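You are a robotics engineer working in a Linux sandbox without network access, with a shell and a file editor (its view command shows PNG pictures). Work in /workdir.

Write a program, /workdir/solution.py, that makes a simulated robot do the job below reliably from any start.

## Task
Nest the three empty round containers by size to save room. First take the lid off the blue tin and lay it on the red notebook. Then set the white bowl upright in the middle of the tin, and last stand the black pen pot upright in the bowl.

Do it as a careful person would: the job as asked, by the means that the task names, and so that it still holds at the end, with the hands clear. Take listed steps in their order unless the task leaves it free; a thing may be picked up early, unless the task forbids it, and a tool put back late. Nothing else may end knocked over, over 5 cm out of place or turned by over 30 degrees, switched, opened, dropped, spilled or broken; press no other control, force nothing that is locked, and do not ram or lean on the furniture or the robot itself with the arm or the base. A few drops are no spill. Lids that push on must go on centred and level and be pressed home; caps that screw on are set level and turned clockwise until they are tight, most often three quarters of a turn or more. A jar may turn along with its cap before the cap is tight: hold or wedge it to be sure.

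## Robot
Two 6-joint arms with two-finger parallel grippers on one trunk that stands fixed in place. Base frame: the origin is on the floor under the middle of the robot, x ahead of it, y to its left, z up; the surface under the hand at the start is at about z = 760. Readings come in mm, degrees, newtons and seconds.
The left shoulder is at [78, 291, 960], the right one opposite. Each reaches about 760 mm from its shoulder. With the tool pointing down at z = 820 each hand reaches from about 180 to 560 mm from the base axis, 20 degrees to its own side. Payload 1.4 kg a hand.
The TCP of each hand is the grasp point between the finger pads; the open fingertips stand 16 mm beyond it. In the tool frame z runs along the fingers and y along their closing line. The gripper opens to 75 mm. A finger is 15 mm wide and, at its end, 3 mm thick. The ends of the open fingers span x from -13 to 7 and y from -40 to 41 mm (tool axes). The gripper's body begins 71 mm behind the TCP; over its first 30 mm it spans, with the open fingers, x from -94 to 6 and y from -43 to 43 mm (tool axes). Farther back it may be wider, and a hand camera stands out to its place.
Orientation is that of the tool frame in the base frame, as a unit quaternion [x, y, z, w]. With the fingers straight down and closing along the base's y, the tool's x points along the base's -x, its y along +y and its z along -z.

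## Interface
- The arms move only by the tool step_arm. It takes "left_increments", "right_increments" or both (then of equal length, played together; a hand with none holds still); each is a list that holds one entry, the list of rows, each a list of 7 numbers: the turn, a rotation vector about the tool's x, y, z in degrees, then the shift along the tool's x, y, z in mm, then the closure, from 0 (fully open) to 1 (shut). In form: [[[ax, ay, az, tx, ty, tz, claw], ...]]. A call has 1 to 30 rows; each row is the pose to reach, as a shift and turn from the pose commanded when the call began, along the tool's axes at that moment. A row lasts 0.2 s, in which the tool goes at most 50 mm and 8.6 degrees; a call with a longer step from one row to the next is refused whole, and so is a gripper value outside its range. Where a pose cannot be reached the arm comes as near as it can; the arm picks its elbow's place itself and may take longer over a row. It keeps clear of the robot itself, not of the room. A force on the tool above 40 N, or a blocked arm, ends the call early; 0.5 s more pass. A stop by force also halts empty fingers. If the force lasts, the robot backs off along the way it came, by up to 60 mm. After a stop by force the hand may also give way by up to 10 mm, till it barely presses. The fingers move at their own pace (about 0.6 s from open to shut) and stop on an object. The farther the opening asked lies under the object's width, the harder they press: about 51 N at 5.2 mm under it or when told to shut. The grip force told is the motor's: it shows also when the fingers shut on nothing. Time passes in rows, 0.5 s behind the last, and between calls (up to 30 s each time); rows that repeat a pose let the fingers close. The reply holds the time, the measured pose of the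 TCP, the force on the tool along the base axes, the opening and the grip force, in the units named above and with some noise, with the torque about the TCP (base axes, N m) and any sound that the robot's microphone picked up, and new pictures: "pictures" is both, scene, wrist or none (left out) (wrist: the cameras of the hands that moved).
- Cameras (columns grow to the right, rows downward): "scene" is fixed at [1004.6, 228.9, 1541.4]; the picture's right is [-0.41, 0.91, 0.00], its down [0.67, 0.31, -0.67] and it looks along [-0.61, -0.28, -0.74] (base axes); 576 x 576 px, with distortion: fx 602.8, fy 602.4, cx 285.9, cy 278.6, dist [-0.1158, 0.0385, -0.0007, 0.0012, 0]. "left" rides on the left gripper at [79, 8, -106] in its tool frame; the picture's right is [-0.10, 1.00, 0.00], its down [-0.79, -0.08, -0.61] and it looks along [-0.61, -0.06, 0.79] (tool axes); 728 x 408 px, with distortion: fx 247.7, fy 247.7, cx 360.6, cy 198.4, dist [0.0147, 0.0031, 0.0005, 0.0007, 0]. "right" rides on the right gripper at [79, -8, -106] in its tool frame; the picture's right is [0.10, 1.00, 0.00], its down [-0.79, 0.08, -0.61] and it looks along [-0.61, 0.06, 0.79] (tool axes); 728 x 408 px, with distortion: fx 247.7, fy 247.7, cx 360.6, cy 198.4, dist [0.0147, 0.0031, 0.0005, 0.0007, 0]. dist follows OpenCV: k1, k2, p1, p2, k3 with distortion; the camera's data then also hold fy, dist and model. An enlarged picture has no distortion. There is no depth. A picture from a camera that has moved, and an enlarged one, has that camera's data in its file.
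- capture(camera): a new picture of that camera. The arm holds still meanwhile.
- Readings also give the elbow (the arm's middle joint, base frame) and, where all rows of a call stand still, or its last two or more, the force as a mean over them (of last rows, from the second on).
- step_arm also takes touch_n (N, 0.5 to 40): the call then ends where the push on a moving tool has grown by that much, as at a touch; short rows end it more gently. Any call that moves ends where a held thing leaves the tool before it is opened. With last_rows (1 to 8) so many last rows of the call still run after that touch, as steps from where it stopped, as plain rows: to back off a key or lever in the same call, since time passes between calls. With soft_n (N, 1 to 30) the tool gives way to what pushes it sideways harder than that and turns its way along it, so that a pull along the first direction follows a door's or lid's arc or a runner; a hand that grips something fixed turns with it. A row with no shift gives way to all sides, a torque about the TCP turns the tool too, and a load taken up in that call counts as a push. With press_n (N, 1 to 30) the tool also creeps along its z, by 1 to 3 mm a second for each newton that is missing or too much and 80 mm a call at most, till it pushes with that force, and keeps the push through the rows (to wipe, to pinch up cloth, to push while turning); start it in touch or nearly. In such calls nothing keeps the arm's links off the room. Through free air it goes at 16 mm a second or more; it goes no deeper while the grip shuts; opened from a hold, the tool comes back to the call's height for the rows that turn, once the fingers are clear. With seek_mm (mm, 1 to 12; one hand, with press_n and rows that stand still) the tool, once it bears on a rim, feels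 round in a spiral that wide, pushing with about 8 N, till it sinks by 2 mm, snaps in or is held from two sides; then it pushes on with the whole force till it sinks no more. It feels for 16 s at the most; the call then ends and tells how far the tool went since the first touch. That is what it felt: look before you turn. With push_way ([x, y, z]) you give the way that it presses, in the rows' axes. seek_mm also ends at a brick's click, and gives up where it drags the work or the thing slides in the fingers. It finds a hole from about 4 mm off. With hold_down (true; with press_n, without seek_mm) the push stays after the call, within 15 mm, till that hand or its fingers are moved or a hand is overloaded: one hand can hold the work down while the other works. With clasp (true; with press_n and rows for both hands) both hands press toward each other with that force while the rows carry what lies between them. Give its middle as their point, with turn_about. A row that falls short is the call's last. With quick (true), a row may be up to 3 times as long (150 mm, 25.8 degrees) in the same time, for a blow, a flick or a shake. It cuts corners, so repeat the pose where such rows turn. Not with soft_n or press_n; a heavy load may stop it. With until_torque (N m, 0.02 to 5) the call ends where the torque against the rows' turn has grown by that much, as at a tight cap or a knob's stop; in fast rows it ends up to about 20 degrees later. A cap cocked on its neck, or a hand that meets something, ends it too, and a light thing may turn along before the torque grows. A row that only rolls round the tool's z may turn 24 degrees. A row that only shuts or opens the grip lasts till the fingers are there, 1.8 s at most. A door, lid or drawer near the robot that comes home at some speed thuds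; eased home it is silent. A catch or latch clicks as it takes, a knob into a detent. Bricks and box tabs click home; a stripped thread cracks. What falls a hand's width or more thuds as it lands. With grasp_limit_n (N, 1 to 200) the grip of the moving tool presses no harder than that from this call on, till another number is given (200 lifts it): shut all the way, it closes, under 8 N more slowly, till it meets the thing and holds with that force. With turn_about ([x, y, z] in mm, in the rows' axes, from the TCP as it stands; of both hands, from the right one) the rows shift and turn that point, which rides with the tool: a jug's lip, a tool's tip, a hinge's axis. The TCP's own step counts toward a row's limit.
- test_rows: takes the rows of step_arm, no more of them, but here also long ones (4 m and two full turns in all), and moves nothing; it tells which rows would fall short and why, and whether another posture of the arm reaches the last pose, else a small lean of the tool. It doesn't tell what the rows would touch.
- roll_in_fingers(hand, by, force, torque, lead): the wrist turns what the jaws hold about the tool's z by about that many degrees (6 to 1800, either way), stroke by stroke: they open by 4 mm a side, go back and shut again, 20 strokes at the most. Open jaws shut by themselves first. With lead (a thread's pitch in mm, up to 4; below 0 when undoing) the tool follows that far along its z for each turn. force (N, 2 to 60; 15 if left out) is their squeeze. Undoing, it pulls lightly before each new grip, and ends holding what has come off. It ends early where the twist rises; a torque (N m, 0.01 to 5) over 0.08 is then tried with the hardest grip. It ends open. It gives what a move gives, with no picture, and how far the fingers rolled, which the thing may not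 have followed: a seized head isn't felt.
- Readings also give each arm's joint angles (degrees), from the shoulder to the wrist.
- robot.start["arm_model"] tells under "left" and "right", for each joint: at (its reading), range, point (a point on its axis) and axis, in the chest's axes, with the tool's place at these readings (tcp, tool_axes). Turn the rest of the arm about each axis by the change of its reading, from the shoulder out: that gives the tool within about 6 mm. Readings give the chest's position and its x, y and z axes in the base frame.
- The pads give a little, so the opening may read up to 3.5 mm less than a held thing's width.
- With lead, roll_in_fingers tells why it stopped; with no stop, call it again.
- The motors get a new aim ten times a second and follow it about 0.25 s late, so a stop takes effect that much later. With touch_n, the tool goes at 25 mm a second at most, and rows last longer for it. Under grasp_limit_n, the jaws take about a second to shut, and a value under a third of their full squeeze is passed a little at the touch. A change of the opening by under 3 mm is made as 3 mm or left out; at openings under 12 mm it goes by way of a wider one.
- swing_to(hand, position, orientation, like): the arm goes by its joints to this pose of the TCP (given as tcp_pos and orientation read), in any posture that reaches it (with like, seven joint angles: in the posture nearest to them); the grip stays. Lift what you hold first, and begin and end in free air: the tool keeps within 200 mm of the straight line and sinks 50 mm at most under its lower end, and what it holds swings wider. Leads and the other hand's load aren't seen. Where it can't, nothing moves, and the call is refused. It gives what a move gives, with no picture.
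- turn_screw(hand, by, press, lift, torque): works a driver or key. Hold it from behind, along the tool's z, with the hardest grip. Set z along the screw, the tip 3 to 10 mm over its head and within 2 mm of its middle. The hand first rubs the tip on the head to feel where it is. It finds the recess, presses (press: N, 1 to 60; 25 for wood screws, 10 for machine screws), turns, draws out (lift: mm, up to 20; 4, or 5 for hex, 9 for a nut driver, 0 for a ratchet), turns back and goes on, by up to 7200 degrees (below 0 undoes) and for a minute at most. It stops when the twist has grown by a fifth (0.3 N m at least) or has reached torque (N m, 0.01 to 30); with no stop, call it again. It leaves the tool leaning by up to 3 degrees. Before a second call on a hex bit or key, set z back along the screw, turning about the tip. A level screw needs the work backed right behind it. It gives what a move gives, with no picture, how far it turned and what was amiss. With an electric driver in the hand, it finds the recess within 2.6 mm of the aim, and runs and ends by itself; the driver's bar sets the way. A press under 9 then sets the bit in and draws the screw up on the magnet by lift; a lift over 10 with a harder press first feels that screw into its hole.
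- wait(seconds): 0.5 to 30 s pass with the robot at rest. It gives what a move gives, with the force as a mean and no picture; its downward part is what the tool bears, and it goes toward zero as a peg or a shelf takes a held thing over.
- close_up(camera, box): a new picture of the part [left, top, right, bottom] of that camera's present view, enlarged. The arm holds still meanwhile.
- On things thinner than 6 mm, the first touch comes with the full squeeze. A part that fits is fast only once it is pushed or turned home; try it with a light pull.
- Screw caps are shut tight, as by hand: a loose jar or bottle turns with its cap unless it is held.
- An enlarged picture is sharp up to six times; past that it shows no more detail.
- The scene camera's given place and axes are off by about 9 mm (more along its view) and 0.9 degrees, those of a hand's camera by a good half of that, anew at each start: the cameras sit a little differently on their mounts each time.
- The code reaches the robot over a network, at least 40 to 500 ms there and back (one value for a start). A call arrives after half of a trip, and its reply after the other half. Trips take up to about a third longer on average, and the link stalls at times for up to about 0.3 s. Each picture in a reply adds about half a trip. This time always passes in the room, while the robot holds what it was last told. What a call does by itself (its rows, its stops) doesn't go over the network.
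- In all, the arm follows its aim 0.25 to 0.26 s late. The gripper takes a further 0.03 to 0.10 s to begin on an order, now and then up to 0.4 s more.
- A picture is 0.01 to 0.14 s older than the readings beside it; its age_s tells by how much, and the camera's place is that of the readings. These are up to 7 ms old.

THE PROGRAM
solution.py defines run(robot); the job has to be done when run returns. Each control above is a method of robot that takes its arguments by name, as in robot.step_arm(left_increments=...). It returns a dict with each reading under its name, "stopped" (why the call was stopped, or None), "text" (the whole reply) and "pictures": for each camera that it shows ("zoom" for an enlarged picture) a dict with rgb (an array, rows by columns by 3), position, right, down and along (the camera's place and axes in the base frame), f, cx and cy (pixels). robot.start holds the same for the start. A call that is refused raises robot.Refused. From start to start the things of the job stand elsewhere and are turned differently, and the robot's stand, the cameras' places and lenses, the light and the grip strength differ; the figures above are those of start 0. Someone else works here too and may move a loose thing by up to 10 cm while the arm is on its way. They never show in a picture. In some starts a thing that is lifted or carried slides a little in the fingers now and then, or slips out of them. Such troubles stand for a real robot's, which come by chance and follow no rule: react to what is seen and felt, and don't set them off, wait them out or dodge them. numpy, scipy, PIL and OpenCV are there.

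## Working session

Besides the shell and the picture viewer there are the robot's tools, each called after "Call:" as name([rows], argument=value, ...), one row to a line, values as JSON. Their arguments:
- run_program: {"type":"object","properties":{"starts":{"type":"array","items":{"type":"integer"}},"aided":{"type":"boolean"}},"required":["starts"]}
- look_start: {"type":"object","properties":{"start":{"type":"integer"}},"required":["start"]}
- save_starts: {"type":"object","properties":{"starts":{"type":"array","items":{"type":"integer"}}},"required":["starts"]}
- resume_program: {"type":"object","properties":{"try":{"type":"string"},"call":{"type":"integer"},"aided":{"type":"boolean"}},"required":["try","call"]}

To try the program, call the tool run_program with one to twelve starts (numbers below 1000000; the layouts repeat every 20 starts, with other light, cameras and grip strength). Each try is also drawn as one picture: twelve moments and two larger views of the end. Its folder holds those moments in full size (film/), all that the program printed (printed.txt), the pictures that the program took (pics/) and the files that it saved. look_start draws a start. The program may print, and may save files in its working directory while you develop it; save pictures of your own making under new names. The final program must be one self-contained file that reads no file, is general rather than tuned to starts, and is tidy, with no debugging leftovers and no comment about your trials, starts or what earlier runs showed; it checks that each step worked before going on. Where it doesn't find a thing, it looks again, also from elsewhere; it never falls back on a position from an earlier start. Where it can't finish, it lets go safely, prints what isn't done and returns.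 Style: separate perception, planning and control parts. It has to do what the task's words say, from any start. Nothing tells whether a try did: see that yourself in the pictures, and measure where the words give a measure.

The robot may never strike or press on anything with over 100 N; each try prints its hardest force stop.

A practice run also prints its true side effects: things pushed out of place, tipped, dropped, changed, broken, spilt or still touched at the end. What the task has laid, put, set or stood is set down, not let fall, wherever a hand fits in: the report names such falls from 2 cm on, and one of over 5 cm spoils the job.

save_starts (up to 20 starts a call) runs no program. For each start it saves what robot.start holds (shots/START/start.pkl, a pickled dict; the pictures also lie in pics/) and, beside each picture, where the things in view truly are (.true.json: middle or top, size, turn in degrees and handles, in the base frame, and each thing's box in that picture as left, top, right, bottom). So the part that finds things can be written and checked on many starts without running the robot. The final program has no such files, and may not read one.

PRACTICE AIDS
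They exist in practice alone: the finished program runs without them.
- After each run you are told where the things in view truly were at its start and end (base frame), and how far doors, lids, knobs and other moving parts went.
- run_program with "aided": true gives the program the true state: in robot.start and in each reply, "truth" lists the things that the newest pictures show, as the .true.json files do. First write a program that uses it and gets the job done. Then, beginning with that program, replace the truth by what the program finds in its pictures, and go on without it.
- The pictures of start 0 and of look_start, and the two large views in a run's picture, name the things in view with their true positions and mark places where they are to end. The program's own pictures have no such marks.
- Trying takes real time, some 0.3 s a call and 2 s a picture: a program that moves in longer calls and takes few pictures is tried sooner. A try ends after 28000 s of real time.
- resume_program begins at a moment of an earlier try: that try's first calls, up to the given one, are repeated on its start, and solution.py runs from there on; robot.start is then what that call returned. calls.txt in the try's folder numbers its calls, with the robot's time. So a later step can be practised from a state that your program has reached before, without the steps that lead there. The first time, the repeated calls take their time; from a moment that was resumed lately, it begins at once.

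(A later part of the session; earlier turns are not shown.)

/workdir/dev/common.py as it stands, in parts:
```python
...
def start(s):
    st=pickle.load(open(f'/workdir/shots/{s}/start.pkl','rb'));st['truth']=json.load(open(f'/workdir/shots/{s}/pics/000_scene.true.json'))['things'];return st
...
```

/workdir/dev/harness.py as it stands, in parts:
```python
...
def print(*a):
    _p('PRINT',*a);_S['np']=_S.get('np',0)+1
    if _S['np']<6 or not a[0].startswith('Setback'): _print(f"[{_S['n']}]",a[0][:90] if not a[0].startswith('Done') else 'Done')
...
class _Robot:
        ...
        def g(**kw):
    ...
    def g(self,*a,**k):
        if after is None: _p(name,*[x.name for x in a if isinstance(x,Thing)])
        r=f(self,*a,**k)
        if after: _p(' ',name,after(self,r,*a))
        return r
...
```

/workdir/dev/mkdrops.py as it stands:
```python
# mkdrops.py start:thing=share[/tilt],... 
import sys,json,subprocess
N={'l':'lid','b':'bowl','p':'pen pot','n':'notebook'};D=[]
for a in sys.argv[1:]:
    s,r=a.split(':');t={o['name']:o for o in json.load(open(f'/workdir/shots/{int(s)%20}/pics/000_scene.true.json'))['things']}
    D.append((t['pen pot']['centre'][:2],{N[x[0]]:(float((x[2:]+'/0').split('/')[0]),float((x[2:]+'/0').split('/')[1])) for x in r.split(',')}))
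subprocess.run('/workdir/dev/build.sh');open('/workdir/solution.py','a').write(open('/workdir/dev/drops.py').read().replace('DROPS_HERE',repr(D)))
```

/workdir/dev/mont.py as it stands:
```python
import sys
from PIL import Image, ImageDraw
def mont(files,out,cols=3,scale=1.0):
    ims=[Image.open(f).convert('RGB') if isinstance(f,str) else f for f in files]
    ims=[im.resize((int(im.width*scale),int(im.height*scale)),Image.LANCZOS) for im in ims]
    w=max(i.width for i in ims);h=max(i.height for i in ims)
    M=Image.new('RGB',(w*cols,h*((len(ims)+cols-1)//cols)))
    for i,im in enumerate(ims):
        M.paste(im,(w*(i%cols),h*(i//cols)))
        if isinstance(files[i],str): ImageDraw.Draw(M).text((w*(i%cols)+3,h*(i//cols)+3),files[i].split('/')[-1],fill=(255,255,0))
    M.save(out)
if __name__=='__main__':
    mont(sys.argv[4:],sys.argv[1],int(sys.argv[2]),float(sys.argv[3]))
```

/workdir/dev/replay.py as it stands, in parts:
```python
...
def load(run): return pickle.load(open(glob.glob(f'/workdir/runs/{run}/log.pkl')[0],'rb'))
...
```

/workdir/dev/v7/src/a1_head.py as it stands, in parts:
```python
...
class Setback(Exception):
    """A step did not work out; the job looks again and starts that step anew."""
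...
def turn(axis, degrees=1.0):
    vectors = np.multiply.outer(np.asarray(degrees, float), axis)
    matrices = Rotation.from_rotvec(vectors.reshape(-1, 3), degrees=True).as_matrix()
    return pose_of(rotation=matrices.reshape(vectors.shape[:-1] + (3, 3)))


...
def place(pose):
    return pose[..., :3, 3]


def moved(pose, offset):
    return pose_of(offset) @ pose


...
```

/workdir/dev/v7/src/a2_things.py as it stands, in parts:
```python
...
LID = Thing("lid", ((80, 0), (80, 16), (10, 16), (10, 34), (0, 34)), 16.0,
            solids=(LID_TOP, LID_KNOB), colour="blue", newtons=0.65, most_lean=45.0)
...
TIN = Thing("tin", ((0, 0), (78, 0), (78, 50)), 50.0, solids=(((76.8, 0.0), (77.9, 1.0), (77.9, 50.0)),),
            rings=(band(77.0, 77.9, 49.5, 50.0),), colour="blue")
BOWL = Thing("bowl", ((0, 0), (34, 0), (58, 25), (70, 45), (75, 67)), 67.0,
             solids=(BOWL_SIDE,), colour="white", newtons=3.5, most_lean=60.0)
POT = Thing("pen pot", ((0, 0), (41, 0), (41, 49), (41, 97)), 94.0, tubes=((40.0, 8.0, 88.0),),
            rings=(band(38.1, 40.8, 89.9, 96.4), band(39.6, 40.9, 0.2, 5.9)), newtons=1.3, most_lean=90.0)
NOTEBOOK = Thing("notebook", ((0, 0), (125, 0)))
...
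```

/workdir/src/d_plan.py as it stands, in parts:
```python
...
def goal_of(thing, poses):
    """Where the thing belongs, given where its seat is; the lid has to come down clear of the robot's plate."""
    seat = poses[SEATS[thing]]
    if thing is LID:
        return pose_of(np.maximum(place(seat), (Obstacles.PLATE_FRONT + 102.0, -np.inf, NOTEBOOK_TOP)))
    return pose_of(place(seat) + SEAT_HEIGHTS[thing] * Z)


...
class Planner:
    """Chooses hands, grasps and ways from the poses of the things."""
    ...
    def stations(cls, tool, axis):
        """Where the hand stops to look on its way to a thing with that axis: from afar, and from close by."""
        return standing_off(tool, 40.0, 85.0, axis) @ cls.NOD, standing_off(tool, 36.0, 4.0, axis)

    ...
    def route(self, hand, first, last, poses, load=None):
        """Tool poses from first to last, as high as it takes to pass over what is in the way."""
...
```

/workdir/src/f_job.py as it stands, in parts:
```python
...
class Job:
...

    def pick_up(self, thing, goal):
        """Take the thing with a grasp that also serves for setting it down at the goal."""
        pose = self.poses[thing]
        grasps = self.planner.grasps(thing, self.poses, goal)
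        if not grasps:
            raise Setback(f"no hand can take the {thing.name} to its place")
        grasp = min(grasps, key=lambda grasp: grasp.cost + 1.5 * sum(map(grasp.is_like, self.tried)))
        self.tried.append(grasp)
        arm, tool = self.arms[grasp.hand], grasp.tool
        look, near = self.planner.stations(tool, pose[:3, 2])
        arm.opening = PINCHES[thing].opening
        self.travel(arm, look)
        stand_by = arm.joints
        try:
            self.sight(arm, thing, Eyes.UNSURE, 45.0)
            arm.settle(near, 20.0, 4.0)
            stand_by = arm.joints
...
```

```bash
cd /workdir && awk '/DROP/{f=1} f' runs/027_start136/trace.txt | grep -v "learn" | cut -c1-210 | head -60; echo; awk '/DROP/{f=1} f' runs/027_start130/trace.txt | grep "settle\|unload\|left bowl\|pick_up\|set_down" | cut -c1-210 | head -24
```

```text
[102 186s] DROP pen pot [ 428.4 -152.1  867.5]
[103 188s]   set_fingers (45.0,) width 44.8
[105 191s]   set_fingers (0.0,) width 0.0
[105 191s] PRINT Setback: test drop.
[106 192s] PRINT Setback: the pen pot is no longer in the hand.
[106 192s] look_around
[108 198s]   locate scene lid OK [ 275.2 -329.8  774.7] lean 0.3 d [2.2 1.4 1.7] dt 0.3 seen 0.84 sup 0.92 sc 1.91 0.2s T [ 284. -321.  790.] foot 773.0 tilt 0
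[109 198s]   locate scene tin OK [ 427.7 -152.   761.4] lean 1.9 d [1.5 0.8 1.4] dt 1.9 seen 0.57 sup 0.86 sc 1.81 0.3s T [ 440. -143.  785.] foot 760.0 tilt 0
[110 198s]   locate scene bowl OK [ 429.8 -146.9  768.8] lean 0.3 d [1.9 5.4 1.8] dt 0.3 seen 0.58 sup 0.88 sc 1.99 0.2s T [ 440. -139.  801.] foot 767.0 tilt 0
[111 198s]   locate scene pen pot FAIL [ 438.  -140.6  878.8] lean 3.1 d [  5.4  15.4 -22.6] dt 3.1 seen 1.00 sup 0.27 sc 0.26 0.5s T [ 440. -139.  830.] foot 775.0 tilt 8
[114 198s]   locate scene pen pot OK [ 415.8 -158.4  773. ] lean 7.6 d [17.8 13.8 12.2] dt 7.6 seen 0.61 sup 0.80 sc 0.85 0.4s T [ 440. -139.  830.] foot 775.0 tilt 8
[115 198s]   locate scene pen pot FAIL [ 279.6 -296.5  764. ] lean 8.1 d [-5.6  3.1  3.1] dt 8.1 seen 0.54 sup 0.17 sc 0.18 0.4s T [ 440. -139.  830.] foot 775.0 tilt 8
[116 198s]   locate scene pen pot FAIL [ 383.3 -253.   756.7] lean 5.7 d [ 0.5  6.7 -3.7] dt 5.7 seen 0.71 sup 0.14 sc 0.20 0.4s T [ 440. -139.  830.] foot 775.0 tilt 8
[117 198s]   locate scene pen pot OK [ 349.5 -182.5  797.8] lean 91.3 d [12.7  4.6 -5.3] dt 2.7 seen 0.44 sup 0.57 sc 0.57 0.7s T [ 440. -139.  830.] foot 775.0 tilt 8
[118 198s]   locate scene pen pot OK [ 426.1 -153.7  784. ] lean 87.3 d [ -5.7   5.  -12.5] dt 7.2 seen 0.39 sup 0.60 sc 0.65 0.7s T [ 440. -139.  830.] foot 775.0 tilt 8
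[119 198s]   locate scene pen pot FAIL [ 426.8 -154.2  779.9] lean 83.6 d [ -4.6 -15.2 -10.6] dt 11.0 seen 0.32 sup 0.51 sc 0.63 0.6s T [ 440. -139.  830.] foot 775.0 tilt 8
[120 198s]   locate scene pen pot FAIL [231.9 111.8 801.8] lean 90.8 d [ 9.6  1.8 -0.6] dt 6.5 seen 1.00 sup 0.17 sc 0.39 0.4s T [ 440. -139.  830.] foot 775.0 tilt 8
[121 198s]   locate scene pen pot FAIL [ 442.7 -135.2  881.8] lean 6.9 d [ 11.   27.9 -20.3] dt 7.1 seen 1.00 sup 0.35 sc 0.40 0.8s T [ 440. -139.  830.] foot 775.0 tilt 8
[122 198s]   locate scene pen pot OK [ 417.7 -157.9  774.3] lean 7.6 d [0.3 0.2 0. ] dt 0.2 seen 0.68 sup 0.74 sc 0.91 0.5s T [ 440. -139.  830.] foot 775.0 tilt 8
[123 198s]   locate scene pen pot OK [ 418.1 -157.5  774.6] lean 7.6 d [1.8 0.9 1.2] dt 0.3 seen 0.72 sup 0.75 sc 0.88 0.4s T [ 440. -139.  830.] foot 775.0 tilt 8
[124 198s]   locate scene pen pot OK [ 418.1 -157.5  774.7] lean 7.6 d [1.8 0.9 1.3] dt 0.3 seen 0.71 sup 0.77 sc 0.91 0.4s T [ 440. -139.  830.] foot 775.0 tilt 8
[124 198s]   search pen pot missing ['notebook']
[124 198s]   search notebook missing []
[124 198s]   survey []tin [ 427.5 -152.   760. ] 0.0; lid [ 273.  -331.1  773. ] 0.0; bowl [ 427.5 -147.7  767. ] 0.0; pen pot [ 425.9 -153.8  781. ] 7.6; notebook [ 268. -336.  773.] 0.0;
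[124 198s] pick_up pen pot
[124 198s]   grasps [('right', 1.1, 19), ('right', 1.2, 27), ('right', 1.2, 25)]
[126 243s]   locate right pen pot OK [ 426.9 -149.9  779.6] lean 7.2 d [ 0.6  3.3 -1.2] dt 0.4 seen 0.97 sup 0.79 sc 0.92 0.4s T [ 440. -139.  830.] foot 775.0 tilt 8
[127 247s]   settle [ 430.6 -175.8  919.5] miss [-0.6 -0.2  0.3] [-0.1  0.4  0.2] slack 39 trim [0. 0. 0. 0. 0. 0.]
[128 247s]   locate right pen pot OK [ 427.6 -155.7  780.9] lean 7.7 d [ 1.4 -1.7 -0.1] dt 0.2 seen 0.93 sup 0.73 sc 0.73 0.3s T [ 440. -139.  830.] foot 775.0 tilt 8
[129 251s]   settle [ 431.6 -180.8  880.1] miss [-0.2 -0.2  0.4] [0.1 0.2 0.2] slack 48 trim [0. 0. 0. 0. 0. 0.]
[130 251s]   locate right pen pot OK [ 425.5 -153.7  781.4] lean 7.7 d [0.  0.2 0.4] dt 0.3 seen 0.88 sup 0.72 sc 0.72 0.3s T [ 440. -139.  830.] foot 775.0 tilt 8
[130 251s]   settle [ 431.6 -181.   879.7] miss [-0.3 -0.4  0.1] [0.1 0.  0.2] slack 47 trim [0. 0. 0. 0. 0. 0.]
[131 253s]   set_fingers (0.0,) width 4.9
[132 256s]   settle [ 430.9 -181.6  900.1] miss [ 0.2 -0.1 -3.2] [-0.   0.1 -0. ] slack 42 trim [0. 0. 0. 0. 0. 0.]
[133 256s]   locate right pen pot OK [ 425.2 -154.2  803.4] lean 6.1 d [-0.4 -2.9  1. ] dt 1.6 seen 0.82 sup 0.63 sc 0.73 1.4s T [ 439. -140.  851.] foot 798.0 tilt 6
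[133 256s]   locate right pen pot FAIL [ 445.8 -146.6  812.7] lean 11.7 d [ 0.1 -1.8  7. ] dt 8.0 seen 0.75 sup 0.41 sc 0.38 0.5s T [ 439. -140.  851.] foot 798.0 tilt 6
[133 256s]   locate right pen pot OK [ 425.2 -154.2  803.5] lean 6.0 d [-0.3 -3.   0.3] dt 8.0 seen 0.82 sup 0.66 sc 0.73 0.8s T [ 439. -140.  851.] foot 798.0 tilt 6
[133 256s]   locate right pen pot FAIL [ 423.8 -154.9  804.1] lean 10.4 d [4.2 1.6 1.4] dt 3.9 seen 0.83 sup 0.47 sc 0.56 0.7s T [ 439. -140.  851.] foot 798.0 tilt 6
[133 256s]   locate right pen pot FAIL [ 393.1 -162.7  806.9] lean 22.8 d [-2.3 -4.  -0.4] dt 1.8 seen 0.73 sup 0.20 sc 0.26 0.3s T [ 439. -140.  851.] foot 798.0 tilt 6
[134 256s]   locate scene pen pot OK [ 418.4 -157.5  796.7] lean 6.0 d [-6.7 -3.3 -6.7] dt 0.0 seen 0.86 sup 0.68 sc 0.77 1.2s T [ 439. -140.  851.] foot 798.0 tilt 6
[134 256s] set_down bowl
[136 263s]   locate right pen pot OK [ 428.  -146.7  867.8] lean 0.6 d [ 0.4 -0.3 -0. ] dt 0.5 seen 0.82 sup 0.60 sc 0.81 0.6s T [ 440. -139.  917.] foot 867.0 tilt 0
[136 263s]   locate right pen pot FAIL [ 454.6 -137.1  869.2] lean 12.1 d [ 8.6  4.7 -2. ] dt 8.8 seen 0.74 sup 0.33 sc 0.31 0.3s T [ 440. -139.  917.] foot 867.0 tilt 0
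[136 263s]   locate right pen pot OK [ 428.3 -146.6  867.6] lean 0.3 d [ 0.9  0.5 -0.7] dt 8.1 seen 0.82 sup 0.67 sc 0.81 0.5s T [ 440. -139.  917.] foot 867.0 tilt 0
[136 263s]   locate right pen pot OK [ 428.  -146.7  867.6] lean 0.4 d [0.4 0.2 0.5] dt 7.8 seen 0.82 sup 0.65 sc 0.81 0.5s T [ 440. -139.  917.] foot 867.0 tilt 0
[136 263s]   locate right pen pot FAIL [ 400.  -156.3  861.6] lean 17.3 d [-1.8 -0.7 -8.8] dt 3.9 seen 0.76 sup 0.29 sc 0.24 0.3s T [ 440. -139.  917.] foot 867.0 tilt 0
[137 263s]   locate scene pen pot OK [ 422.8 -150.3  864.3] lean 0.6 d [-5.3 -1.9 -3.4] dt 1.1 seen 0.92 sup 0.73 sc 1.03 1.0s T [ 440. -139.  917.] foot 867.0 tilt 0
[137 263s]   locate scene bowl OK [ 429.6 -147.   768.7] lean 0.3 d [2.1 0.9 1.7] dt 0.3 seen 0.54 sup 0.90 sc 2.00 0.3s T [ 440. -139.  801.] foot 767.0 tilt 0
[137 263s]   locate right bowl OK [ 426.1 -147.2  768. ] lean 0.6 d [-1.9 -0.8  1. ] dt 0.4 seen 0.37 sup 1.00 sc 2.33 0.3s T [ 440. -139.  801.] foot 767.0 tilt 0
[137 263s]   settle [ 433.2 -184.   961.7] miss [ 0.8  0.5 -0.1] [-0.2  0.1  0.1] slack 34 trim [0. 0. 0. 0. 0. 0.]
[138 270s]   settle [ 433.1 -184.5  899.6] miss [ 0.7 -0.  -0.1] [-0.2 -0.   0.1] slack 48 trim [0. 0. 0. 0. 0. 0.]
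[139 270s]   locate right pen pot OK [ 430.  -146.5  805.6] lean 0.5 d [ 0.9  1.1 -0.5] dt 0.6 seen 0.82 sup 0.64 sc 0.67 1.1s T [ 441. -139.  855.] foot 806.0 tilt 0
[139 270s]   locate right pen pot FAIL [ 454.  -138.6  811.6] lean 16.9 d [ 0.4  2.1 -0.1] dt 4.1 seen 0.76 sup 0.33 sc 0.29 0.4s T [ 441. -139.  855.] foot 806.0 tilt 0
[139 270s]   locate right pen pot FAIL [ 432.  -144.4  811.5] lean 4.5 d [-1.3 -1.7  4.5] dt 4.5 seen 0.80 sup 0.46 sc 0.51 0.5s T [ 441. -139.  855.] foot 806.0 tilt 0
[139 270s]   locate right pen pot OK [ 429.9 -146.5  805.6] lean 0.5 d [0.7 1.1 0.2] dt 8.4 seen 0.81 sup 0.62 sc 0.68 1.1s T [ 441. -139.  855.] foot 806.0 tilt 0
[139 270s]   locate right pen pot FAIL [ 394.4 -158.1  806.3] lean 21.0 d [-1.7 -1.5 -4.2] dt 0.6 seen 0.73 sup 0.21 sc 0.21 0.7s T [ 441. -139.  855.] foot 806.0 tilt 0
[140 270s]   locate scene pen pot OK [ 421.  -151.9  800.1] lean 0.4 d [-8.2 -4.7 -5.5] dt 0.7 seen 0.89 sup 0.75 sc 0.91 1.6s T [ 441. -139.  855.] foot 806.0 tilt 0
[140 270s]   locate scene bowl OK [ 429.7 -147.   768.6] lean 0.3 d [1.9 1.  1.7] dt 0.3 seen 0.54 sup 0.89 sc 2.07 0.3s T [ 440. -139.  801.] foot 767.0 tilt 0
[140 270s]   locate right bowl OK [ 426.6 -148.   767.4] lean 0.3 d [-1.9 -1.8  0.8] dt 0.4 seen 0.47 sup 1.00 sc 2.36 0.3s T [ 440. -139.  801.] foot 767.0 tilt 0
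[140 270s]   settle [ 432.7 -185.1  900.6] miss [1.3 0.5 0. ] [ 0.1 -0.5 -0. ] slack 47 trim [0. 0. 0. 0. 0. 0.]

[82 116s] pick_up bowl
[86 138s]   settle [313.3 -95.6 869.1] miss [-0.5  0.  -1.4] [-0.2  0.3 -0.1] slack 48 trim [0. 0. 0. 0. 0. 0.]
[88 142s]   settle [323.6 -95.9 831.5] miss [-1.2 -0.3 -0.6] [-0.   0.5 -0.2] slack 53 trim [0. 0. 0. 0. 0. 0.]
[89 142s]   settle [324.2 -96.1 831.6] miss [-0.6 -0.4 -0.5] [-0.1  0.5 -0.2] slack 52 trim [0. 0. 0. 0. 0. 0.]
[91 146s]   settle [325.7 -96.2 852.8] miss [-0.8 -0.8 -4. ] [-0.4  0.4 -0.2] slack 51 trim [0. 0. 0. 0. 0. 0.]
[93 146s] set_down tin
[96 151s]   settle [327.2 -90.  905.5] miss [-2.9 -1.2  1.1] [-0.9  0.2 -0.1] slack 39 trim [0. 0. 0. 0. 0. 0.]
[98 159s]   settle [329.9 -89.5 854.3] miss [-0.2 -0.7 -1.1] [-0.2 -0.   0.1] slack 50 trim [ 0.1 -0.  -0.1  0.1 -0.1  0. ]
[100 159s]   settle [329.2 -88.4 854.2] miss [0.3 0.5 0.5] [-0.4 -0.   0. ] slack 51 trim [ 0.1 -0.  -0.1  0.1 -0.1  0. ]
[101 162s]   settle [327.3 -89.2 836.8] miss [-1.6 -0.2 -1.7] [-0.6  0.4 -0.3] slack 54 trim [ 0.1 -0.  -0.1  0.1 -0.1  0. ]
[103 162s]   settle [327.9 -90.5 836.8] miss [-1.1 -1.5  0.6] [-0.5  0.5 -0.2] slack 54 trim [ 0.1 -0.  -0.1  0.1 -0.1  0. ]
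[107 168s]   unload [329.4 -90.1 830.3]
[116 181s] pick_up pen pot
[119 192s]   settle [ 635.5 -152.4  897.6] miss [0.5 0.2 3.3] [ 0.1 -0.1 -0. ] slack 23 trim [0. 0. 0. 0. 0. 0.]
[121 195s]   settle [ 637.  -152.4  857.6] miss [-0.6 -0.2  2.3] [ 0.1 -0.1 -0.2] slack 27 trim [0. 0. 0. 0. 0. 0.]
[122 195s]   settle [ 636.1 -152.6  856.3] miss [-1.5 -0.4  1.1] [-0.5  0.   0.3] slack 27 trim [0. 0. 0. 0. 0. 0.]
[124 200s]   settle [ 636.6 -151.4  876.9] miss [ 0.   0.8 -4.2] [-0.1  0.5 -0.1] slack 24 trim [0. 0. 0. 0. 0. 0.]
[126 200s] set_down bowl
[130 212s]   settle [ 410.3 -129.2  965.8] miss [0.4 1.2 0.1] [ 0.1 -0.  -0.1] slack 59 trim [0. 0. 0. 0. 0. 0.]
[131 217s]   settle [ 408.8 -130.4  902.4] miss [-1.2  0.  -0.1] [-0.1  0.1 -0.1] slack 48 trim [0. 0. 0. 0. 0. 0.]
[133 217s]   settle [ 409.  -129.   903.5] miss [-1.5  1.3  0.2] [ 0.3  0.  -0.2] slack 48 trim [0. 0. 0. 0. 0. 0.]
[134 220s]   settle [ 409.7 -129.5  884. ] miss [-0.8  0.8 -1.2] [ 0.1 -0.  -0. ] slack 46 trim [0. 0. 0. 0. 0. 0.]
[136 220s]   settle [ 409.4 -129.4  884.5] miss [-0.8  1.4  0.1] [ 0.1 -0.4 -0.1] slack 46 trim [0. 0. 0. 0. 0. 0.]
[140 226s]   unload [ 409.  -130.9  877.9]
```

```bash
cd /workdir && awk '/DROP/{f=1} f' runs/027_start123/trace.txt | grep "PRINT\|survey\|grasps\|pick_up\|put_aside\|set_down\|set_fing\|unload\|DROP" | cut -c1-250 | head -60
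```

```text
[97 168s] DROP pen pot [ 425.6 -134.5  868.4]
[98 170s]   set_fingers (45.0,) width 44.9
[100 173s]   set_fingers (0.0,) width 0.0
[100 173s] PRINT Setback: test drop.
[101 174s] PRINT Setback: the pen pot is no longer in the hand.
[120 182s]   survey []tin [ 400.8 -125.6  760. ] 0.0; lid [ 288.5 -346.7  773. ] 0.0; bowl [ 396.7 -123.8  767. ] 0.0; pen pot [ 418.  -141.7  800.3] 67.9; notebook [ 288. -348.  773.] 0.0;
[120 182s] pick_up pen pot
[120 182s]   grasps [('right', 2.9, 53), ('right', 3.2, 49), ('right', 3.4, 67)]
[120 182s] PRINT Setback: the right arm finds no way.
[137 182s]   survey []tin [ 401.2 -125.1  760. ] 0.0; lid [ 288.5 -346.7  773. ] 0.0; bowl [ 396.6 -123.8  767. ] 0.0; pen pot [ 426.3 -143.9  799.1] 70.7; notebook [ 288. -348.  773.] 0.0;
[137 182s] pick_up pen pot
[137 182s]   grasps [('right', 3.3, 57), ('right', 3.6, 56), ('right', 3.9, 59)]
[137 182s] PRINT Setback: the right arm finds no way.
[154 182s]   survey []tin [ 400.9 -125.5  760. ] 0.0; lid [ 288.5 -346.7  773. ] 0.0; bowl [ 396.6 -123.8  767. ] 0.0; pen pot [ 426.1 -144.   798.8] 70.7; notebook [ 288. -348.  773.] 0.0;
[154 182s] pick_up pen pot
[154 182s]   grasps [('right', 3.3, 57), ('right', 3.6, 55), ('right', 4.0, 54)]
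[154 182s] PRINT Setback: the right arm finds no way.
[171 182s]   survey []tin [ 400.9 -125.5  760. ] 0.0; lid [ 288.5 -346.7  773. ] 0.0; bowl [ 396.6 -123.8  767. ] 0.0; pen pot [ 426.3 -143.9  799.2] 70.7; notebook [ 288. -348.  773.] 0.0;
[171 182s] pick_up pen pot
[171 182s]   grasps [('right', 3.3, 57), ('right', 3.6, 55), ('right', 4.0, 54)]
[171 182s] PRINT Setback: the right arm finds no way.
[188 182s]   survey []tin [ 400.9 -125.5  760. ] 0.0; lid [ 288.5 -346.7  773. ] 0.0; bowl [ 396.6 -123.8  767. ] 0.0; pen pot [ 426.4 -143.9  799.2] 70.7; notebook [ 288. -348.  773.] 0.0;
[188 182s] pick_up pen pot
[188 182s]   grasps [('right', 3.3, 57), ('right', 3.6, 55), ('right', 4.0, 58)]
[188 182s] PRINT Setback: the right arm finds no way.
[205 182s]   survey []tin [ 400.9 -125.5  760. ] 0.0; lid [ 288.5 -346.7  773. ] 0.0; bowl [ 396.6 -123.8  767. ] 0.0; pen pot [ 426.3 -143.9  799. ] 70.8; notebook [ 288. -348.  773.] 0.0;
[205 182s] pick_up pen pot
[205 182s]   grasps [('right', 3.3, 57), ('right', 3.6, 55), ('right', 4.0, 54)]
[205 182s] PRINT Setback: the left arm finds no way.
[222 182s]   survey []tin [ 400.9 -125.4  760. ] 0.0; lid [ 288.5 -346.7  773. ] 0.0; bowl [ 396.6 -123.8  767. ] 0.0; pen pot [ 426.4 -143.9  799.3] 70.8; notebook [ 288. -348.  773.] 0.0;
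[222 182s] pick_up pen pot
[222 182s]   grasps [('right', 3.3, 57), ('right', 3.6, 55), ('right', 4.0, 54)]
[222 182s] PRINT Setback: the right arm finds no way.
[239 182s]   survey []tin [ 400.9 -125.5  760. ] 0.0; lid [ 288.5 -346.7  773. ] 0.0; bowl [ 396.6 -123.8  767. ] 0.0; pen pot [ 426.2 -143.9  799. ] 70.7; notebook [ 288. -348.  773.] 0.0;
[239 182s] pick_up pen pot
[239 182s]   grasps [('right', 3.3, 57), ('right', 3.6, 55), ('right', 4.0, 54)]
[249 503s]   set_fingers (0.0,) width 4.0
[252 505s] set_down bowl
[271 551s]   unload [415.5 -90.2 877.1]
[272 553s]   set_fingers (26.0,) width 25.9
[280 564s]   survey []tin [ 400.9 -125.5  760. ] 0.0; lid [ 288.5 -346.7  773. ] 0.0; bowl [ 396.3 -123.8  767. ] 0.0; pen pot [ 396.6 -123.5  781. ] 0.0; notebook [ 288. -348.  773.] 0.0;
[280 564s] PRINT Done: the lid lies on the notebook, the bowl stands in the tin and the pen pot in the bowl.
```

```bash
cd /workdir && python3 - <<'EOF'
p='src/f_job.py';s=open(p).read()
old=s[s.index('    def pick_up(self, thing, goal):'):s.index('        arm, tool = self.arms[grasp.hand], grasp.tool')]
new='''    def choose_grasp(self, thing, goal):
        """The best grasp that its hand finds a way to; one that was tried before counts less."""
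        grasps = self.planner.grasps(thing, self.poses, goal)
        for grasp in sorted(grasps, key=lambda grasp: grasp.cost + 1.5 * sum(map(grasp.is_like, self.tried))):
            look, _ = self.planner.stations(grasp.tool, self.poses[thing][:3, 2])
            if self.planner.route(grasp.hand, self.arms[grasp.hand].pose, look, self.poses) is not None:
                self.tried.append(grasp)
                return grasp
        raise Setback(f"no hand can take the {thing.name} to its place")

    def pick_up(self, thing, goal):
        """Take the thing with a grasp that also serves for setting it down at the goal."""
        pose, grasp = self.poses[thing], self.choose_grasp(thing, goal)
'''
s=s.replace(old,new);open(p,'w').write(s)
EOF
sed -n '/def choose_grasp/,/stand_by = arm.joints/p' src/f_job.py; python3 dev/mkdrops.py 123:p=0.9 131:b=0.75 132:p=0.8 134:b=0.6,p=0.6 139:p=0.85 129:b=0.8
```

```text
    def choose_grasp(self, thing, goal):
        """The best grasp that its hand finds a way to; one that was tried before counts less."""
        grasps = self.planner.grasps(thing, self.poses, goal)
        for grasp in sorted(grasps, key=lambda grasp: grasp.cost + 1.5 * sum(map(grasp.is_like, self.tried))):
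            look, _ = self.planner.stations(grasp.tool, self.poses[thing][:3, 2])
            if self.planner.route(grasp.hand, self.arms[grasp.hand].pose, look, self.poses) is not None:
                self.tried.append(grasp)
                return grasp
        raise Setback(f"no hand can take the {thing.name} to its place")

    def pick_up(self, thing, goal):
        """Take the thing with a grasp that also serves for setting it down at the goal."""
        pose, grasp = self.poses[thing], self.choose_grasp(thing, goal)
        arm, tool = self.arms[grasp.hand], grasp.tool
        look, near = self.planner.stations(tool, pose[:3, 2])
        arm.opening = PINCHES[thing].opening
        self.travel(arm, look)
        stand_by = arm.joints
1650 solution.py
```

Call:
run_program(starts=[123,131,132,134,139,129], aided=true)

```text
start 123: the program ran to its end; ended at 274 s after 152 calls; force stops 0; side effects: pen pot was dropped, not set down; pen pot was let fall 6 cm into its place; picture: runs/028_start123/film.png
truly, at the start (base frame, mm): notions tin middle [405.0, -108.0, 785.0], turned -135.0 degrees; notebook middle [287.0, -335.0, 767.0], turned 38.0 degrees; button bowl middle [588.0, 145.0, 794.0], turned -166.0 degrees; pen pot middle [669.0, -199.0, 809.0], turned 18.0 degrees; button bowl top [588.0, 145.0, 768.0], turned -166.0 degrees; lid middle [405.0, -108.0, 813.0], turned -135.0 degrees
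truly, at the end (base frame, mm): notions tin middle [405.0, -109.0, 785.0], turned -135.0 degrees; notebook middle [287.0, -335.0, 766.0], turned 38.0 degrees; button bowl middle [404.0, -108.0, 801.0], turned 156.0 degrees; pen pot middle [404.0, -108.0, 830.0], turned 70.0 degrees; button bowl top [404.0, -108.0, 775.0], turned 156.0 degrees; lid middle [291.0, -330.0, 790.0], turned 158.0 degrees; clear ruler middle [251.0, -667.0, 762.0], turned 121.0 degrees; pattern paper middle [323.0, -717.0, 760.0], its own corners [[155.0, -439.0, 762.0], [128.0, -973.0, 761.0], [487.0, -994.0, 768.0], [511.0, -460.0, 764.0]], 100% lying open
[100] Setback: test drop.
[101] Setback: the pen pot is no longer in the hand.
[152] Done
calls 152 clock 270.8 real 570

start 131: the program ran to its end; ended at 321 s after 180 calls; force stops 0; side effects: none; picture: runs/028_start131/film.png
truly, at the start (base frame, mm): notions tin middle [440.0, -73.0, 785.0], turned -135.0 degrees; notebook middle [351.0, -252.0, 766.0], turned -131.0 degrees; button bowl middle [571.0, 210.0, 794.0], turned -127.0 degrees; pen pot middle [697.0, -190.0, 809.0], turned 28.0 degrees; button bowl top [571.0, 210.0, 768.0], turned -127.0 degrees; lid middle [440.0, -73.0, 813.0], turned -135.0 degrees
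truly, at the end (base frame, mm): notions tin middle [440.0, -72.0, 785.0], turned -135.0 degrees; notebook middle [351.0, -252.0, 766.0], turned -131.0 degrees; button bowl middle [439.0, -73.0, 801.0], turned -150.0 degrees; pen pot middle [439.0, -73.0, 830.0], turned 50.0 degrees; button bowl top [439.0, -73.0, 775.0], turned -150.0 degrees; lid middle [351.0, -258.0, 790.0], turned -142.0 degrees; clear ruler middle [286.0, -632.0, 762.0], turned 121.0 degrees; pattern paper middle [358.0, -681.0, 760.0], its own corners [[191.0, -404.0, 762.0], [164.0, -938.0, 761.0], [522.0, -958.0, 768.0], [546.0, -424.0, 764.0]], 100% lying open
[66] Setback: the left arm stopped: stopped in row 8 (left hand): the held thing left the tool;
[67] Setback: the bowl is no longer in the hand.
[125] Setback: the pen pot is not where it was.
[180] Done
calls 180 clock 318.3 real 614

start 132: the program ran to its end; ended at 310 s after 178 calls; force stops 0; side effects: none; picture: runs/028_start132/film.png
truly, at the start (base frame, mm): notions tin middle [440.0, -73.0, 785.0], turned -135.0 degrees; notebook middle [295.0, -292.0, 766.0], turned 86.0 degrees; button bowl middle [609.0, 15.0, 794.0], turned 53.0 degrees; pen pot middle [725.0, -187.0, 809.0], turned 76.0 degrees; button bowl top [609.0, 15.0, 768.0], turned 53.0 degrees; lid middle [440.0, -73.0, 813.0], turned -135.0 degrees
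truly, at the end (base frame, mm): notions tin middle [440.0, -72.0, 785.0], turned -135.0 degrees; notebook middle [295.0, -292.0, 766.0], turned 86.0 degrees; button bowl middle [438.0, -72.0, 801.0], turned 76.0 degrees; pen pot middle [438.0, -72.0, 830.0], turned 144.0 degrees; button bowl top [438.0, -72.0, 775.0], turned 76.0 degrees; lid middle [301.0, -289.0, 790.0], turned -128.0 degrees; clear ruler middle [286.0, -632.0, 762.0], turned 121.0 degrees; pattern paper middle [358.0, -681.0, 760.0], its own corners [[191.0, -404.0, 762.0], [164.0, -938.0, 761.0], [522.0, -959.0, 768.0], [546.0, -425.0, 764.0]], 100% lying open
[58] Setback: the bowl is not where it was.
[122] Setback: the right arm stopped: stopped in row 21 (right hand): the held thing left the to
[123] Setback: the pen pot is no longer in the hand.
[178] Done
calls 178 clock 307.9 real 610

start 134: the program ran to its end; ended at 928 s after 396 calls; force stops 0; side effects: pen pot tipped; pen pot was dropped, not set down; pen pot was let fall 10 cm into its place; picture: runs/028_start134/film.png
truly, at the start (base frame, mm): notions tin middle [440.0, -73.0, 785.0], turned -135.0 degrees; notebook middle [363.0, -311.0, 767.0], turned -135.0 degrees; button bowl middle [518.0, 214.0, 794.0], turned 97.0 degrees; pen pot middle [614.0, -226.0, 809.0], turned -166.0 degrees; button bowl top [518.0, 214.0, 768.0], turned 97.0 degrees; clear ruler middle [286.0, -632.0, 762.0], turned 121.0 degrees; lid middle [440.0, -73.0, 813.0], turned -135.0 degrees; pattern paper middle [358.0, -681.0, 760.0], its own corners [[191.0, -404.0, 762.0], [164.0, -938.0, 761.0], [522.0, -959.0, 768.0], [546.0, -425.0, 764.0]], 100% lying open
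truly, at the end (base frame, mm): notions tin middle [441.0, -74.0, 785.0], turned -135.0 degrees; notebook middle [363.0, -311.0, 766.0], turned -135.0 degrees; button bowl middle [440.0, -76.0, 801.0], turned 36.0 degrees; pen pot middle [627.0, -310.0, 800.0], turned -135.0 degrees; button bowl top [440.0, -76.0, 775.0], turned 36.0 degrees; lid middle [364.0, -311.0, 790.0], turned 179.0 degrees; clear ruler middle [286.0, -632.0, 762.0], turned 121.0 degrees; pattern paper middle [358.0, -681.0, 760.0], its own corners [[191.0, -404.0, 762.0], [164.0, -938.0, 761.0], [522.0, -959.0, 768.0], [546.0, -425.0, 764.0]], 100% lying open
[55] Setback: the bowl is not where it was.
[86] Setback: test drop.
[87] Setback: the bowl is no longer in the hand.
[155] Setback: test drop.
[156] Setback: the pen pot is no longer in the hand.
[396] Not done: the pen pot is not in its place at the bowl.
calls 396 clock 326.6 real 1807

start 139: the program ran to its end; ended at 410 s after 215 calls; force stops 0; side effects: none; picture: runs/028_start139/film.png
truly, at the start (base frame, mm): notions tin middle [413.0, 260.0, 785.0], turned -90.0 degrees; notebook middle [378.0, -85.0, 766.0], turned -36.0 degrees; button bowl middle [393.0, 489.0, 794.0], turned 50.0 degrees; pen pot middle [615.0, 468.0, 809.0], turned 67.0 degrees; button bowl top [393.0, 489.0, 768.0], turned 50.0 degrees; lid middle [413.0, 260.0, 813.0], turned -90.0 degrees; clear ruler middle [699.0, -244.0, 762.0], turned 166.0 degrees; marker cap middle [507.0, -611.0, 769.0], turned -55.0 degrees; pattern paper middle [785.0, -229.0, 760.0], its own corners [[470.0, -151.0, 762.0], [829.0, -547.0, 761.0], [1097.0, -309.0, 768.0], [736.0, 86.0, 764.0]], 100% lying open
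truly, at the end (base frame, mm): notions tin middle [412.0, 260.0, 785.0], turned -90.0 degrees; notebook middle [378.0, -85.0, 766.0], turned -36.0 degrees; button bowl middle [411.0, 261.0, 801.0], turned -8.0 degrees; pen pot middle [411.0, 261.0, 830.0], turned -53.0 degrees; button bowl top [411.0, 261.0, 775.0], turned -8.0 degrees; marker cap middle [507.0, -611.0, 769.0], turned -55.0 degrees; lid middle [379.0, -86.0, 790.0], turned -135.0 degrees; pattern weight middle [485.0, -755.0, 777.0], turned -90.0 degrees
[56] Setback: the bowl is not where it was.
[119] Setback: test drop.
[120] Setback: the pen pot is no longer in the hand.
[138] Setback: no hand can take the pen pot to its place.
[155] Setback: no hand can take the pen pot to its place.
[215] Done
calls 215 clock 407.3 real 822

start 129: the program ran to its end; ended at 324 s after 170 calls; force stops 0; side effects: none; picture: runs/028_start129/film.png
truly, at the start (base frame, mm): notions tin middle [513.0, -190.0, 785.0], turned -90.0 degrees; notebook middle [552.0, -488.0, 766.0], turned -52.0 degrees; button bowl middle [435.0, 63.0, 794.0], turned 22.0 degrees; pen pot middle [667.0, 64.0, 809.0], turned -106.0 degrees; button bowl top [435.0, 63.0, 768.0], turned 22.0 degrees; lid middle [513.0, -190.0, 813.0], turned -90.0 degrees
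truly, at the end (base frame, mm): notions tin middle [513.0, -191.0, 785.0], turned -90.0 degrees; notebook middle [552.0, -488.0, 766.0], turned -52.0 degrees; button bowl middle [516.0, -191.0, 801.0], turned -6.0 degrees; pen pot middle [516.0, -191.0, 830.0], turned -117.0 degrees; button bowl top [516.0, -191.0, 775.0], turned -6.0 degrees; lid middle [556.0, -490.0, 790.0], turned -120.0 degrees
[64] Setback: test drop.
[65] Setback: the bowl is no longer in the hand.
[115] Setback: the pen pot is not where it was.
[170] Done
calls 170 clock 320.5 real 617
```

```bash
cd /workdir && for s in 134 139; do echo == $s; awk '/DROP pen/{f=1} f' runs/028_start$s/trace.txt | grep "PRINT\|survey\|grasps\|put_aside\|set_down\|set_fing\|unload\|DROP" | sed 's/tin \[.*pen pot/pot/; s/notebook.*//' | cut -c1-170 | head -24; done; grep "pen pot OK" runs/028_start134/trace.txt | tail -2 | cut -c1-220
```

```text
== 134
[152 310s] DROP pen pot [ 498.5 -133.4  866.3]
[153 313s]   set_fingers (45.0,) width 44.7
[155 317s]   set_fingers (0.0,) width 0.0
[155 317s] PRINT Setback: test drop.
[156 318s] PRINT Setback: the pen pot is no longer in the hand.
[175 327s]   survey []pot [ 572.5 -289.7  775.4] 90.4; 
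[175 327s]   grasps []
[175 327s] PRINT Setback: no hand can take the pen pot to its place.
[192 327s]   survey []pot [ 576.2 -284.5  783.7] 90.3; 
[192 327s]   grasps []
[192 327s] PRINT Setback: no hand can take the pen pot to its place.
[209 327s]   survey []pot [ 572.6 -289.6  775.6] 90.4; 
[209 327s]   grasps []
[209 327s] PRINT Setback: no hand can take the pen pot to its place.
[226 327s]   survey []pot [ 572.4 -289.8  775.2] 90.4; 
[226 327s]   grasps []
[226 327s] PRINT Setback: no hand can take the pen pot to its place.
[243 327s]   survey []pot [ 572.3 -289.9  775. ] 90.4; 
[243 327s]   grasps []
[243 327s] PRINT Setback: no hand can take the pen pot to its place.
[260 327s]   survey []pot [ 572.3 -289.9  774.9] 90.4; 
[260 327s]   grasps []
[260 327s] PRINT Setback: no hand can take the pen pot to its place.
[277 327s]   survey []pot [ 572.4 -289.8  775.2] 90.4; 
== 139
[116 186s] DROP pen pot [442.2 308.6 867.9]
[117 187s]   set_fingers (45.0,) width 44.5
[119 191s]   set_fingers (0.0,) width 0.0
[119 191s] PRINT Setback: test drop.
[120 192s] PRINT Setback: the pen pot is no longer in the hand.
[138 196s]   survey []pot [427.1 312.7 799.5] 73.9; 
[138 196s]   grasps []
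[138 196s] PRINT Setback: no hand can take the pen pot to its place.
[155 196s]   survey []pot [427.2 312.7 799.6] 73.9; 
[155 196s]   grasps [('left', 8.8, 70)]
[155 196s] PRINT Setback: no hand can take the pen pot to its place.
[172 196s]   survey []pot [427.  312.7 799.5] 73.8; 
[172 196s]   grasps [('right', 12.6, 71)]
[183 334s]   set_fingers (0.0,) width 4.9
[186 336s] set_down bowl
[206 392s]   unload [431.3 246.7 875.2]
[207 394s]   set_fingers (26.0,) width 25.7
[215 407s]   survey []pot [407.2 279.6 780.9] 0.0; 
[215 407s] PRINT Done: the lid lies on the 
[395 327s]   locate scene pen pot OK [ 644.2 -352.5  783.4] lean 89.1 d [-1.  -0.2 -1.5] dt 3.5 seen 1.00 sup 0.68 sc 0.66 0.6s T [ 627. -310.  800.] foot 748.0 tilt 90
[396 327s]   locate scene pen pot OK [ 572.4 -289.8  775.3] lean 90.4 d [ -8.5  -9.1 -16.3] dt 3.1 seen 1.00 sup 0.64 sc 0.68 0.6s T [ 627. -310.  800.] foot 748.0 tilt 90
```

View /workdir/runs/028_start134/film.png

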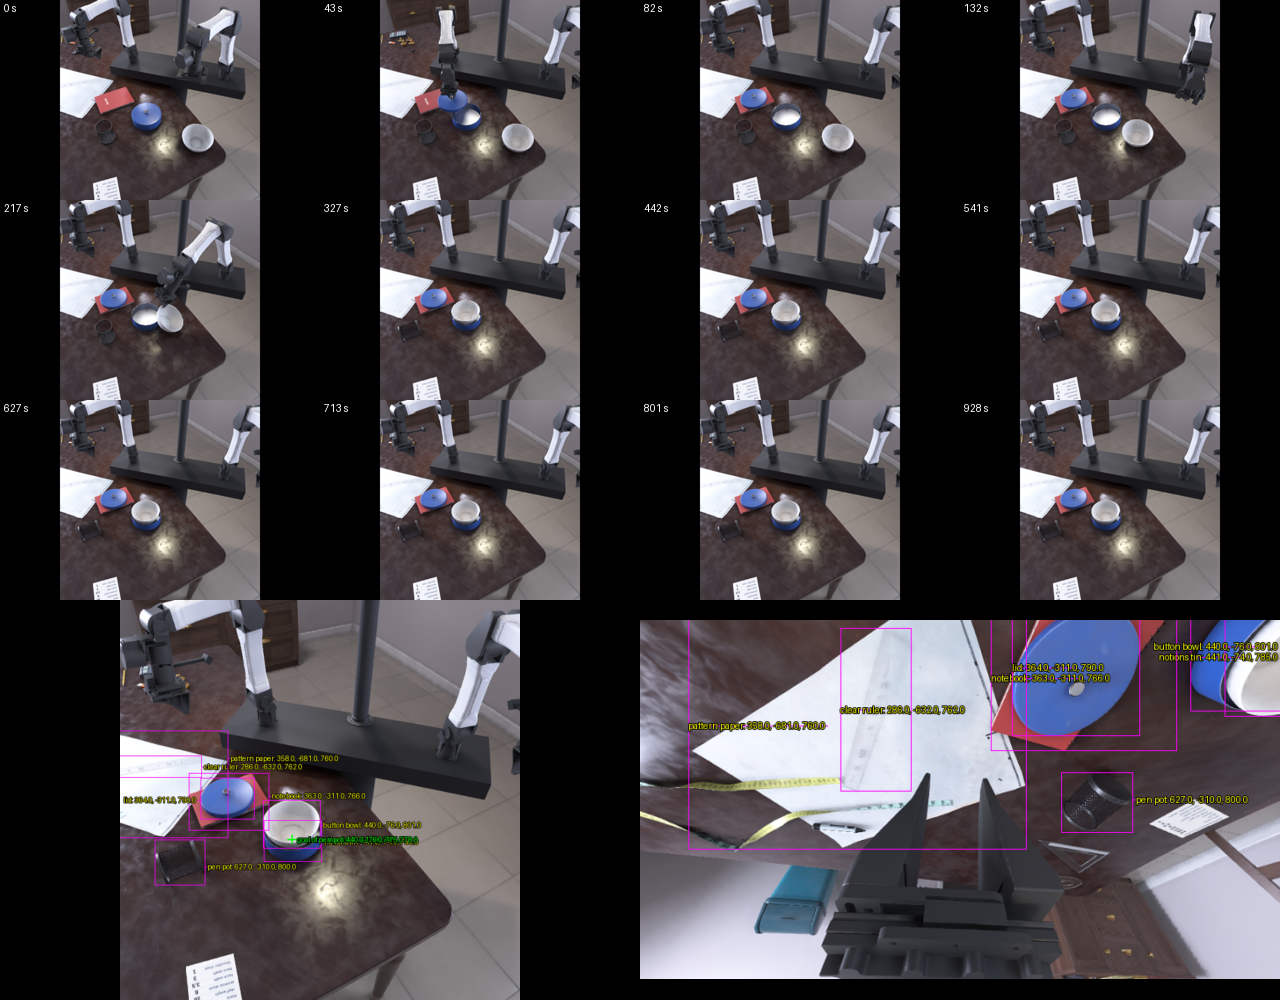

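```bash
cd /workdir/dev && cat replay.py | head -40; cat > /tmp/lying.py <<'EOF'
import sys;sys.path.insert(0,'/workdir/dev')
from common import *
L=pickle.load(open('/workdir/runs/028_start134/log.pkl','rb'))
ev=[e for e in L if e[0]=='locate' and e[2]['name']=='pen pot' and 156<e[1]<=175]
for e in ev:
    d=e[2];P=d['res'][0]
    print(e[1],'exp',place(d['expected']),d['expected'][:3,2],'res',place(P),P[:3,2].round(2),np.round(d['res'][1:4],2),d['res'][4])
print(ev[-1][2]['truth']['pen pot'])
st=start(14);pl=Planner(st);th=ev[-1][2]['things']
poses={t:th[t.name] for t in (LID,TIN,BOWL,POT,NOTEBOOK)}
for h in range(0,360,30):
    R=turn(Z,h)@turn(Y,90.);p=moved(R,np.array([620,-320,801.])-48*R[:3,2]);poses[POT]=p
    t=time.time();g=pl.grasps(POT,poses,goal_of(POT,poses))
    print(h,p[:3,2].round(2),[(x.hand,round(float(x.cost),1)) for x in g[:3]],len(g),f'{time.time()-t:.1f}s')
EOF
python3 /tmp/lying.py
```

```text
from common import *
import zlib
THINGS={'lid':LID,'seated':SEATED_LID,'tin':TIN,'bowl':BOWL,'pen pot':POT,'notebook':NOTEBOOK}
def load(run): return pickle.load(open(glob.glob(f'/workdir/runs/{run}/log.pkl')[0],'rb'))
def view_of(d):
    pic=dict(d['pic']);pic['rgb']=cv2.imdecode(d['png'],1)
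    v=View(pic,d['corr']);v.free=np.frombuffer(zlib.decompress(d['free']),np.uint8).reshape(v.free.shape).copy()
    v.things={THINGS[k]:p for k,p in d['things'].items()};return v
def locates(log): return [(e[1],e[2]) for e in log if e[0]=='locate']
def steps(log): return [e[1:] for e in log if e[0]=='step']
162 exp [ 496.1 -133.4  894.2] [0. 0. 1.] res [ 509.9 -141.2  886.5] [-0.   0.1  1. ] [1.  0.1 0.1] False
165 exp [496. -48. 760.] [0. 0. 1.] res [510.6 -49.9 764.1] [-0.1 -0.   1. ] [0.8 0.2 0.1] False
166 exp [412. -64. 760.] [0. 0. 1.] res [418.1 -65.2 761.9] [-0.  0.  1.] [0.6 0.1 0.1] False
167 exp [ 492. -380.  760.] [0. 0. 1.] res [ 486.1 -382.2  766.8] [ 0. -0.  1.] [1.  0.1 0.2] False
168 exp [ 583.3 -275.8  801. ] [ 0.7 -0.7  0. ] res [ 572.5 -289.7  775.4] [ 0.7 -0.7 -0. ] [1.  0.6 0.7] True
169 exp [ 879.3 -124.9  801. ] [-0.6  0.8  0. ] res [ 873.4 -137.6  778.8] [-0.6  0.8 -0.1] [0.8 0.4 0.8] False
170 exp [ 647.3 -344.9  801. ] [-0.6  0.8  0. ] res [ 644.3 -352.3  783.6] [-0.7  0.7  0. ] [1.  0.7 0.7] True
171 exp [220. 198. 801.] [ 0. -1.  0.] res [205.2 192.8 787.7] [ 0.1 -1.   0.1] [1.  0.2 0.4] False
172 exp [ 496.1 -133.4  894.2] [0. 0. 1.] res [ 510.6 -152.3  903.1] [-0.1 -0.   1. ] [1.  0.1 0.1] False
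173 exp [ 320.7 -172.3  806.6] [ 0.7 -0.6  0.4] res [ 320.4 -175.6  814.6] [ 0.8 -0.5  0.4] [1.  0.1 0.2] False
174 exp [460.  -90.1 821.5] [-0.5  0.9 -0.1] res [463.3 -88.5 824.8] [-0.5  0.9 -0. ] [0.7 0.1 0.3] False
175 exp [ 394.5 -225.4  849. ] [-0.1  0.9  0.4] res [ 401.1 -221.9  861.5] [-0.   0.9  0.4] [1.  0.1 0.2] False
{'name': 'pen pot', 'centre': [627.0, -310.0, 800.0], 'size': [80.0, 80.0, 98.0], 'yaw': -135.0, 'tilt': 90, 'foot_top_z': [748.0, 852.0]}
0 [1. 0. 0.] [] 0 0.1s
30 [0.9 0.5 0. ] [] 0 0.1s
60 [0.5 0.9 0. ] [('right', 11.3), ('right', 11.4)] 2 0.1s
90 [0. 1. 0.] [('right', 5.2), ('right', 5.6), ('right', 5.6)] 15 0.2s
120 [-0.5  0.9  0. ] [('right', 5.1), ('right', 5.2), ('right', 5.5)] 23 0.2s
150 [-0.9  0.5  0. ] [('right', 6.3), ('right', 8.9), ('right', 9.0)] 11 0.2s
180 [-1.  0.  0.] [('right', 10.3), ('right', 10.5), ('right', 13.1)] 4 0.1s
210 [-0.9 -0.5  0. ] [('right', 5.0), ('right', 6.8), ('right', 7.1)] 14 0.2s
240 [-0.5 -0.9  0. ] [('right', 4.3), ('right', 4.4), ('right', 4.5)] 24 0.2s
270 [-0. -1.  0.] [('right', 5.7), ('right', 5.7), ('right', 6.4)] 9 0.2s
300 [ 0.5 -0.9  0. ] [('right', 12.7)] 1 0.1s
330 [ 0.9 -0.5  0. ] [] 0 0.1s
```

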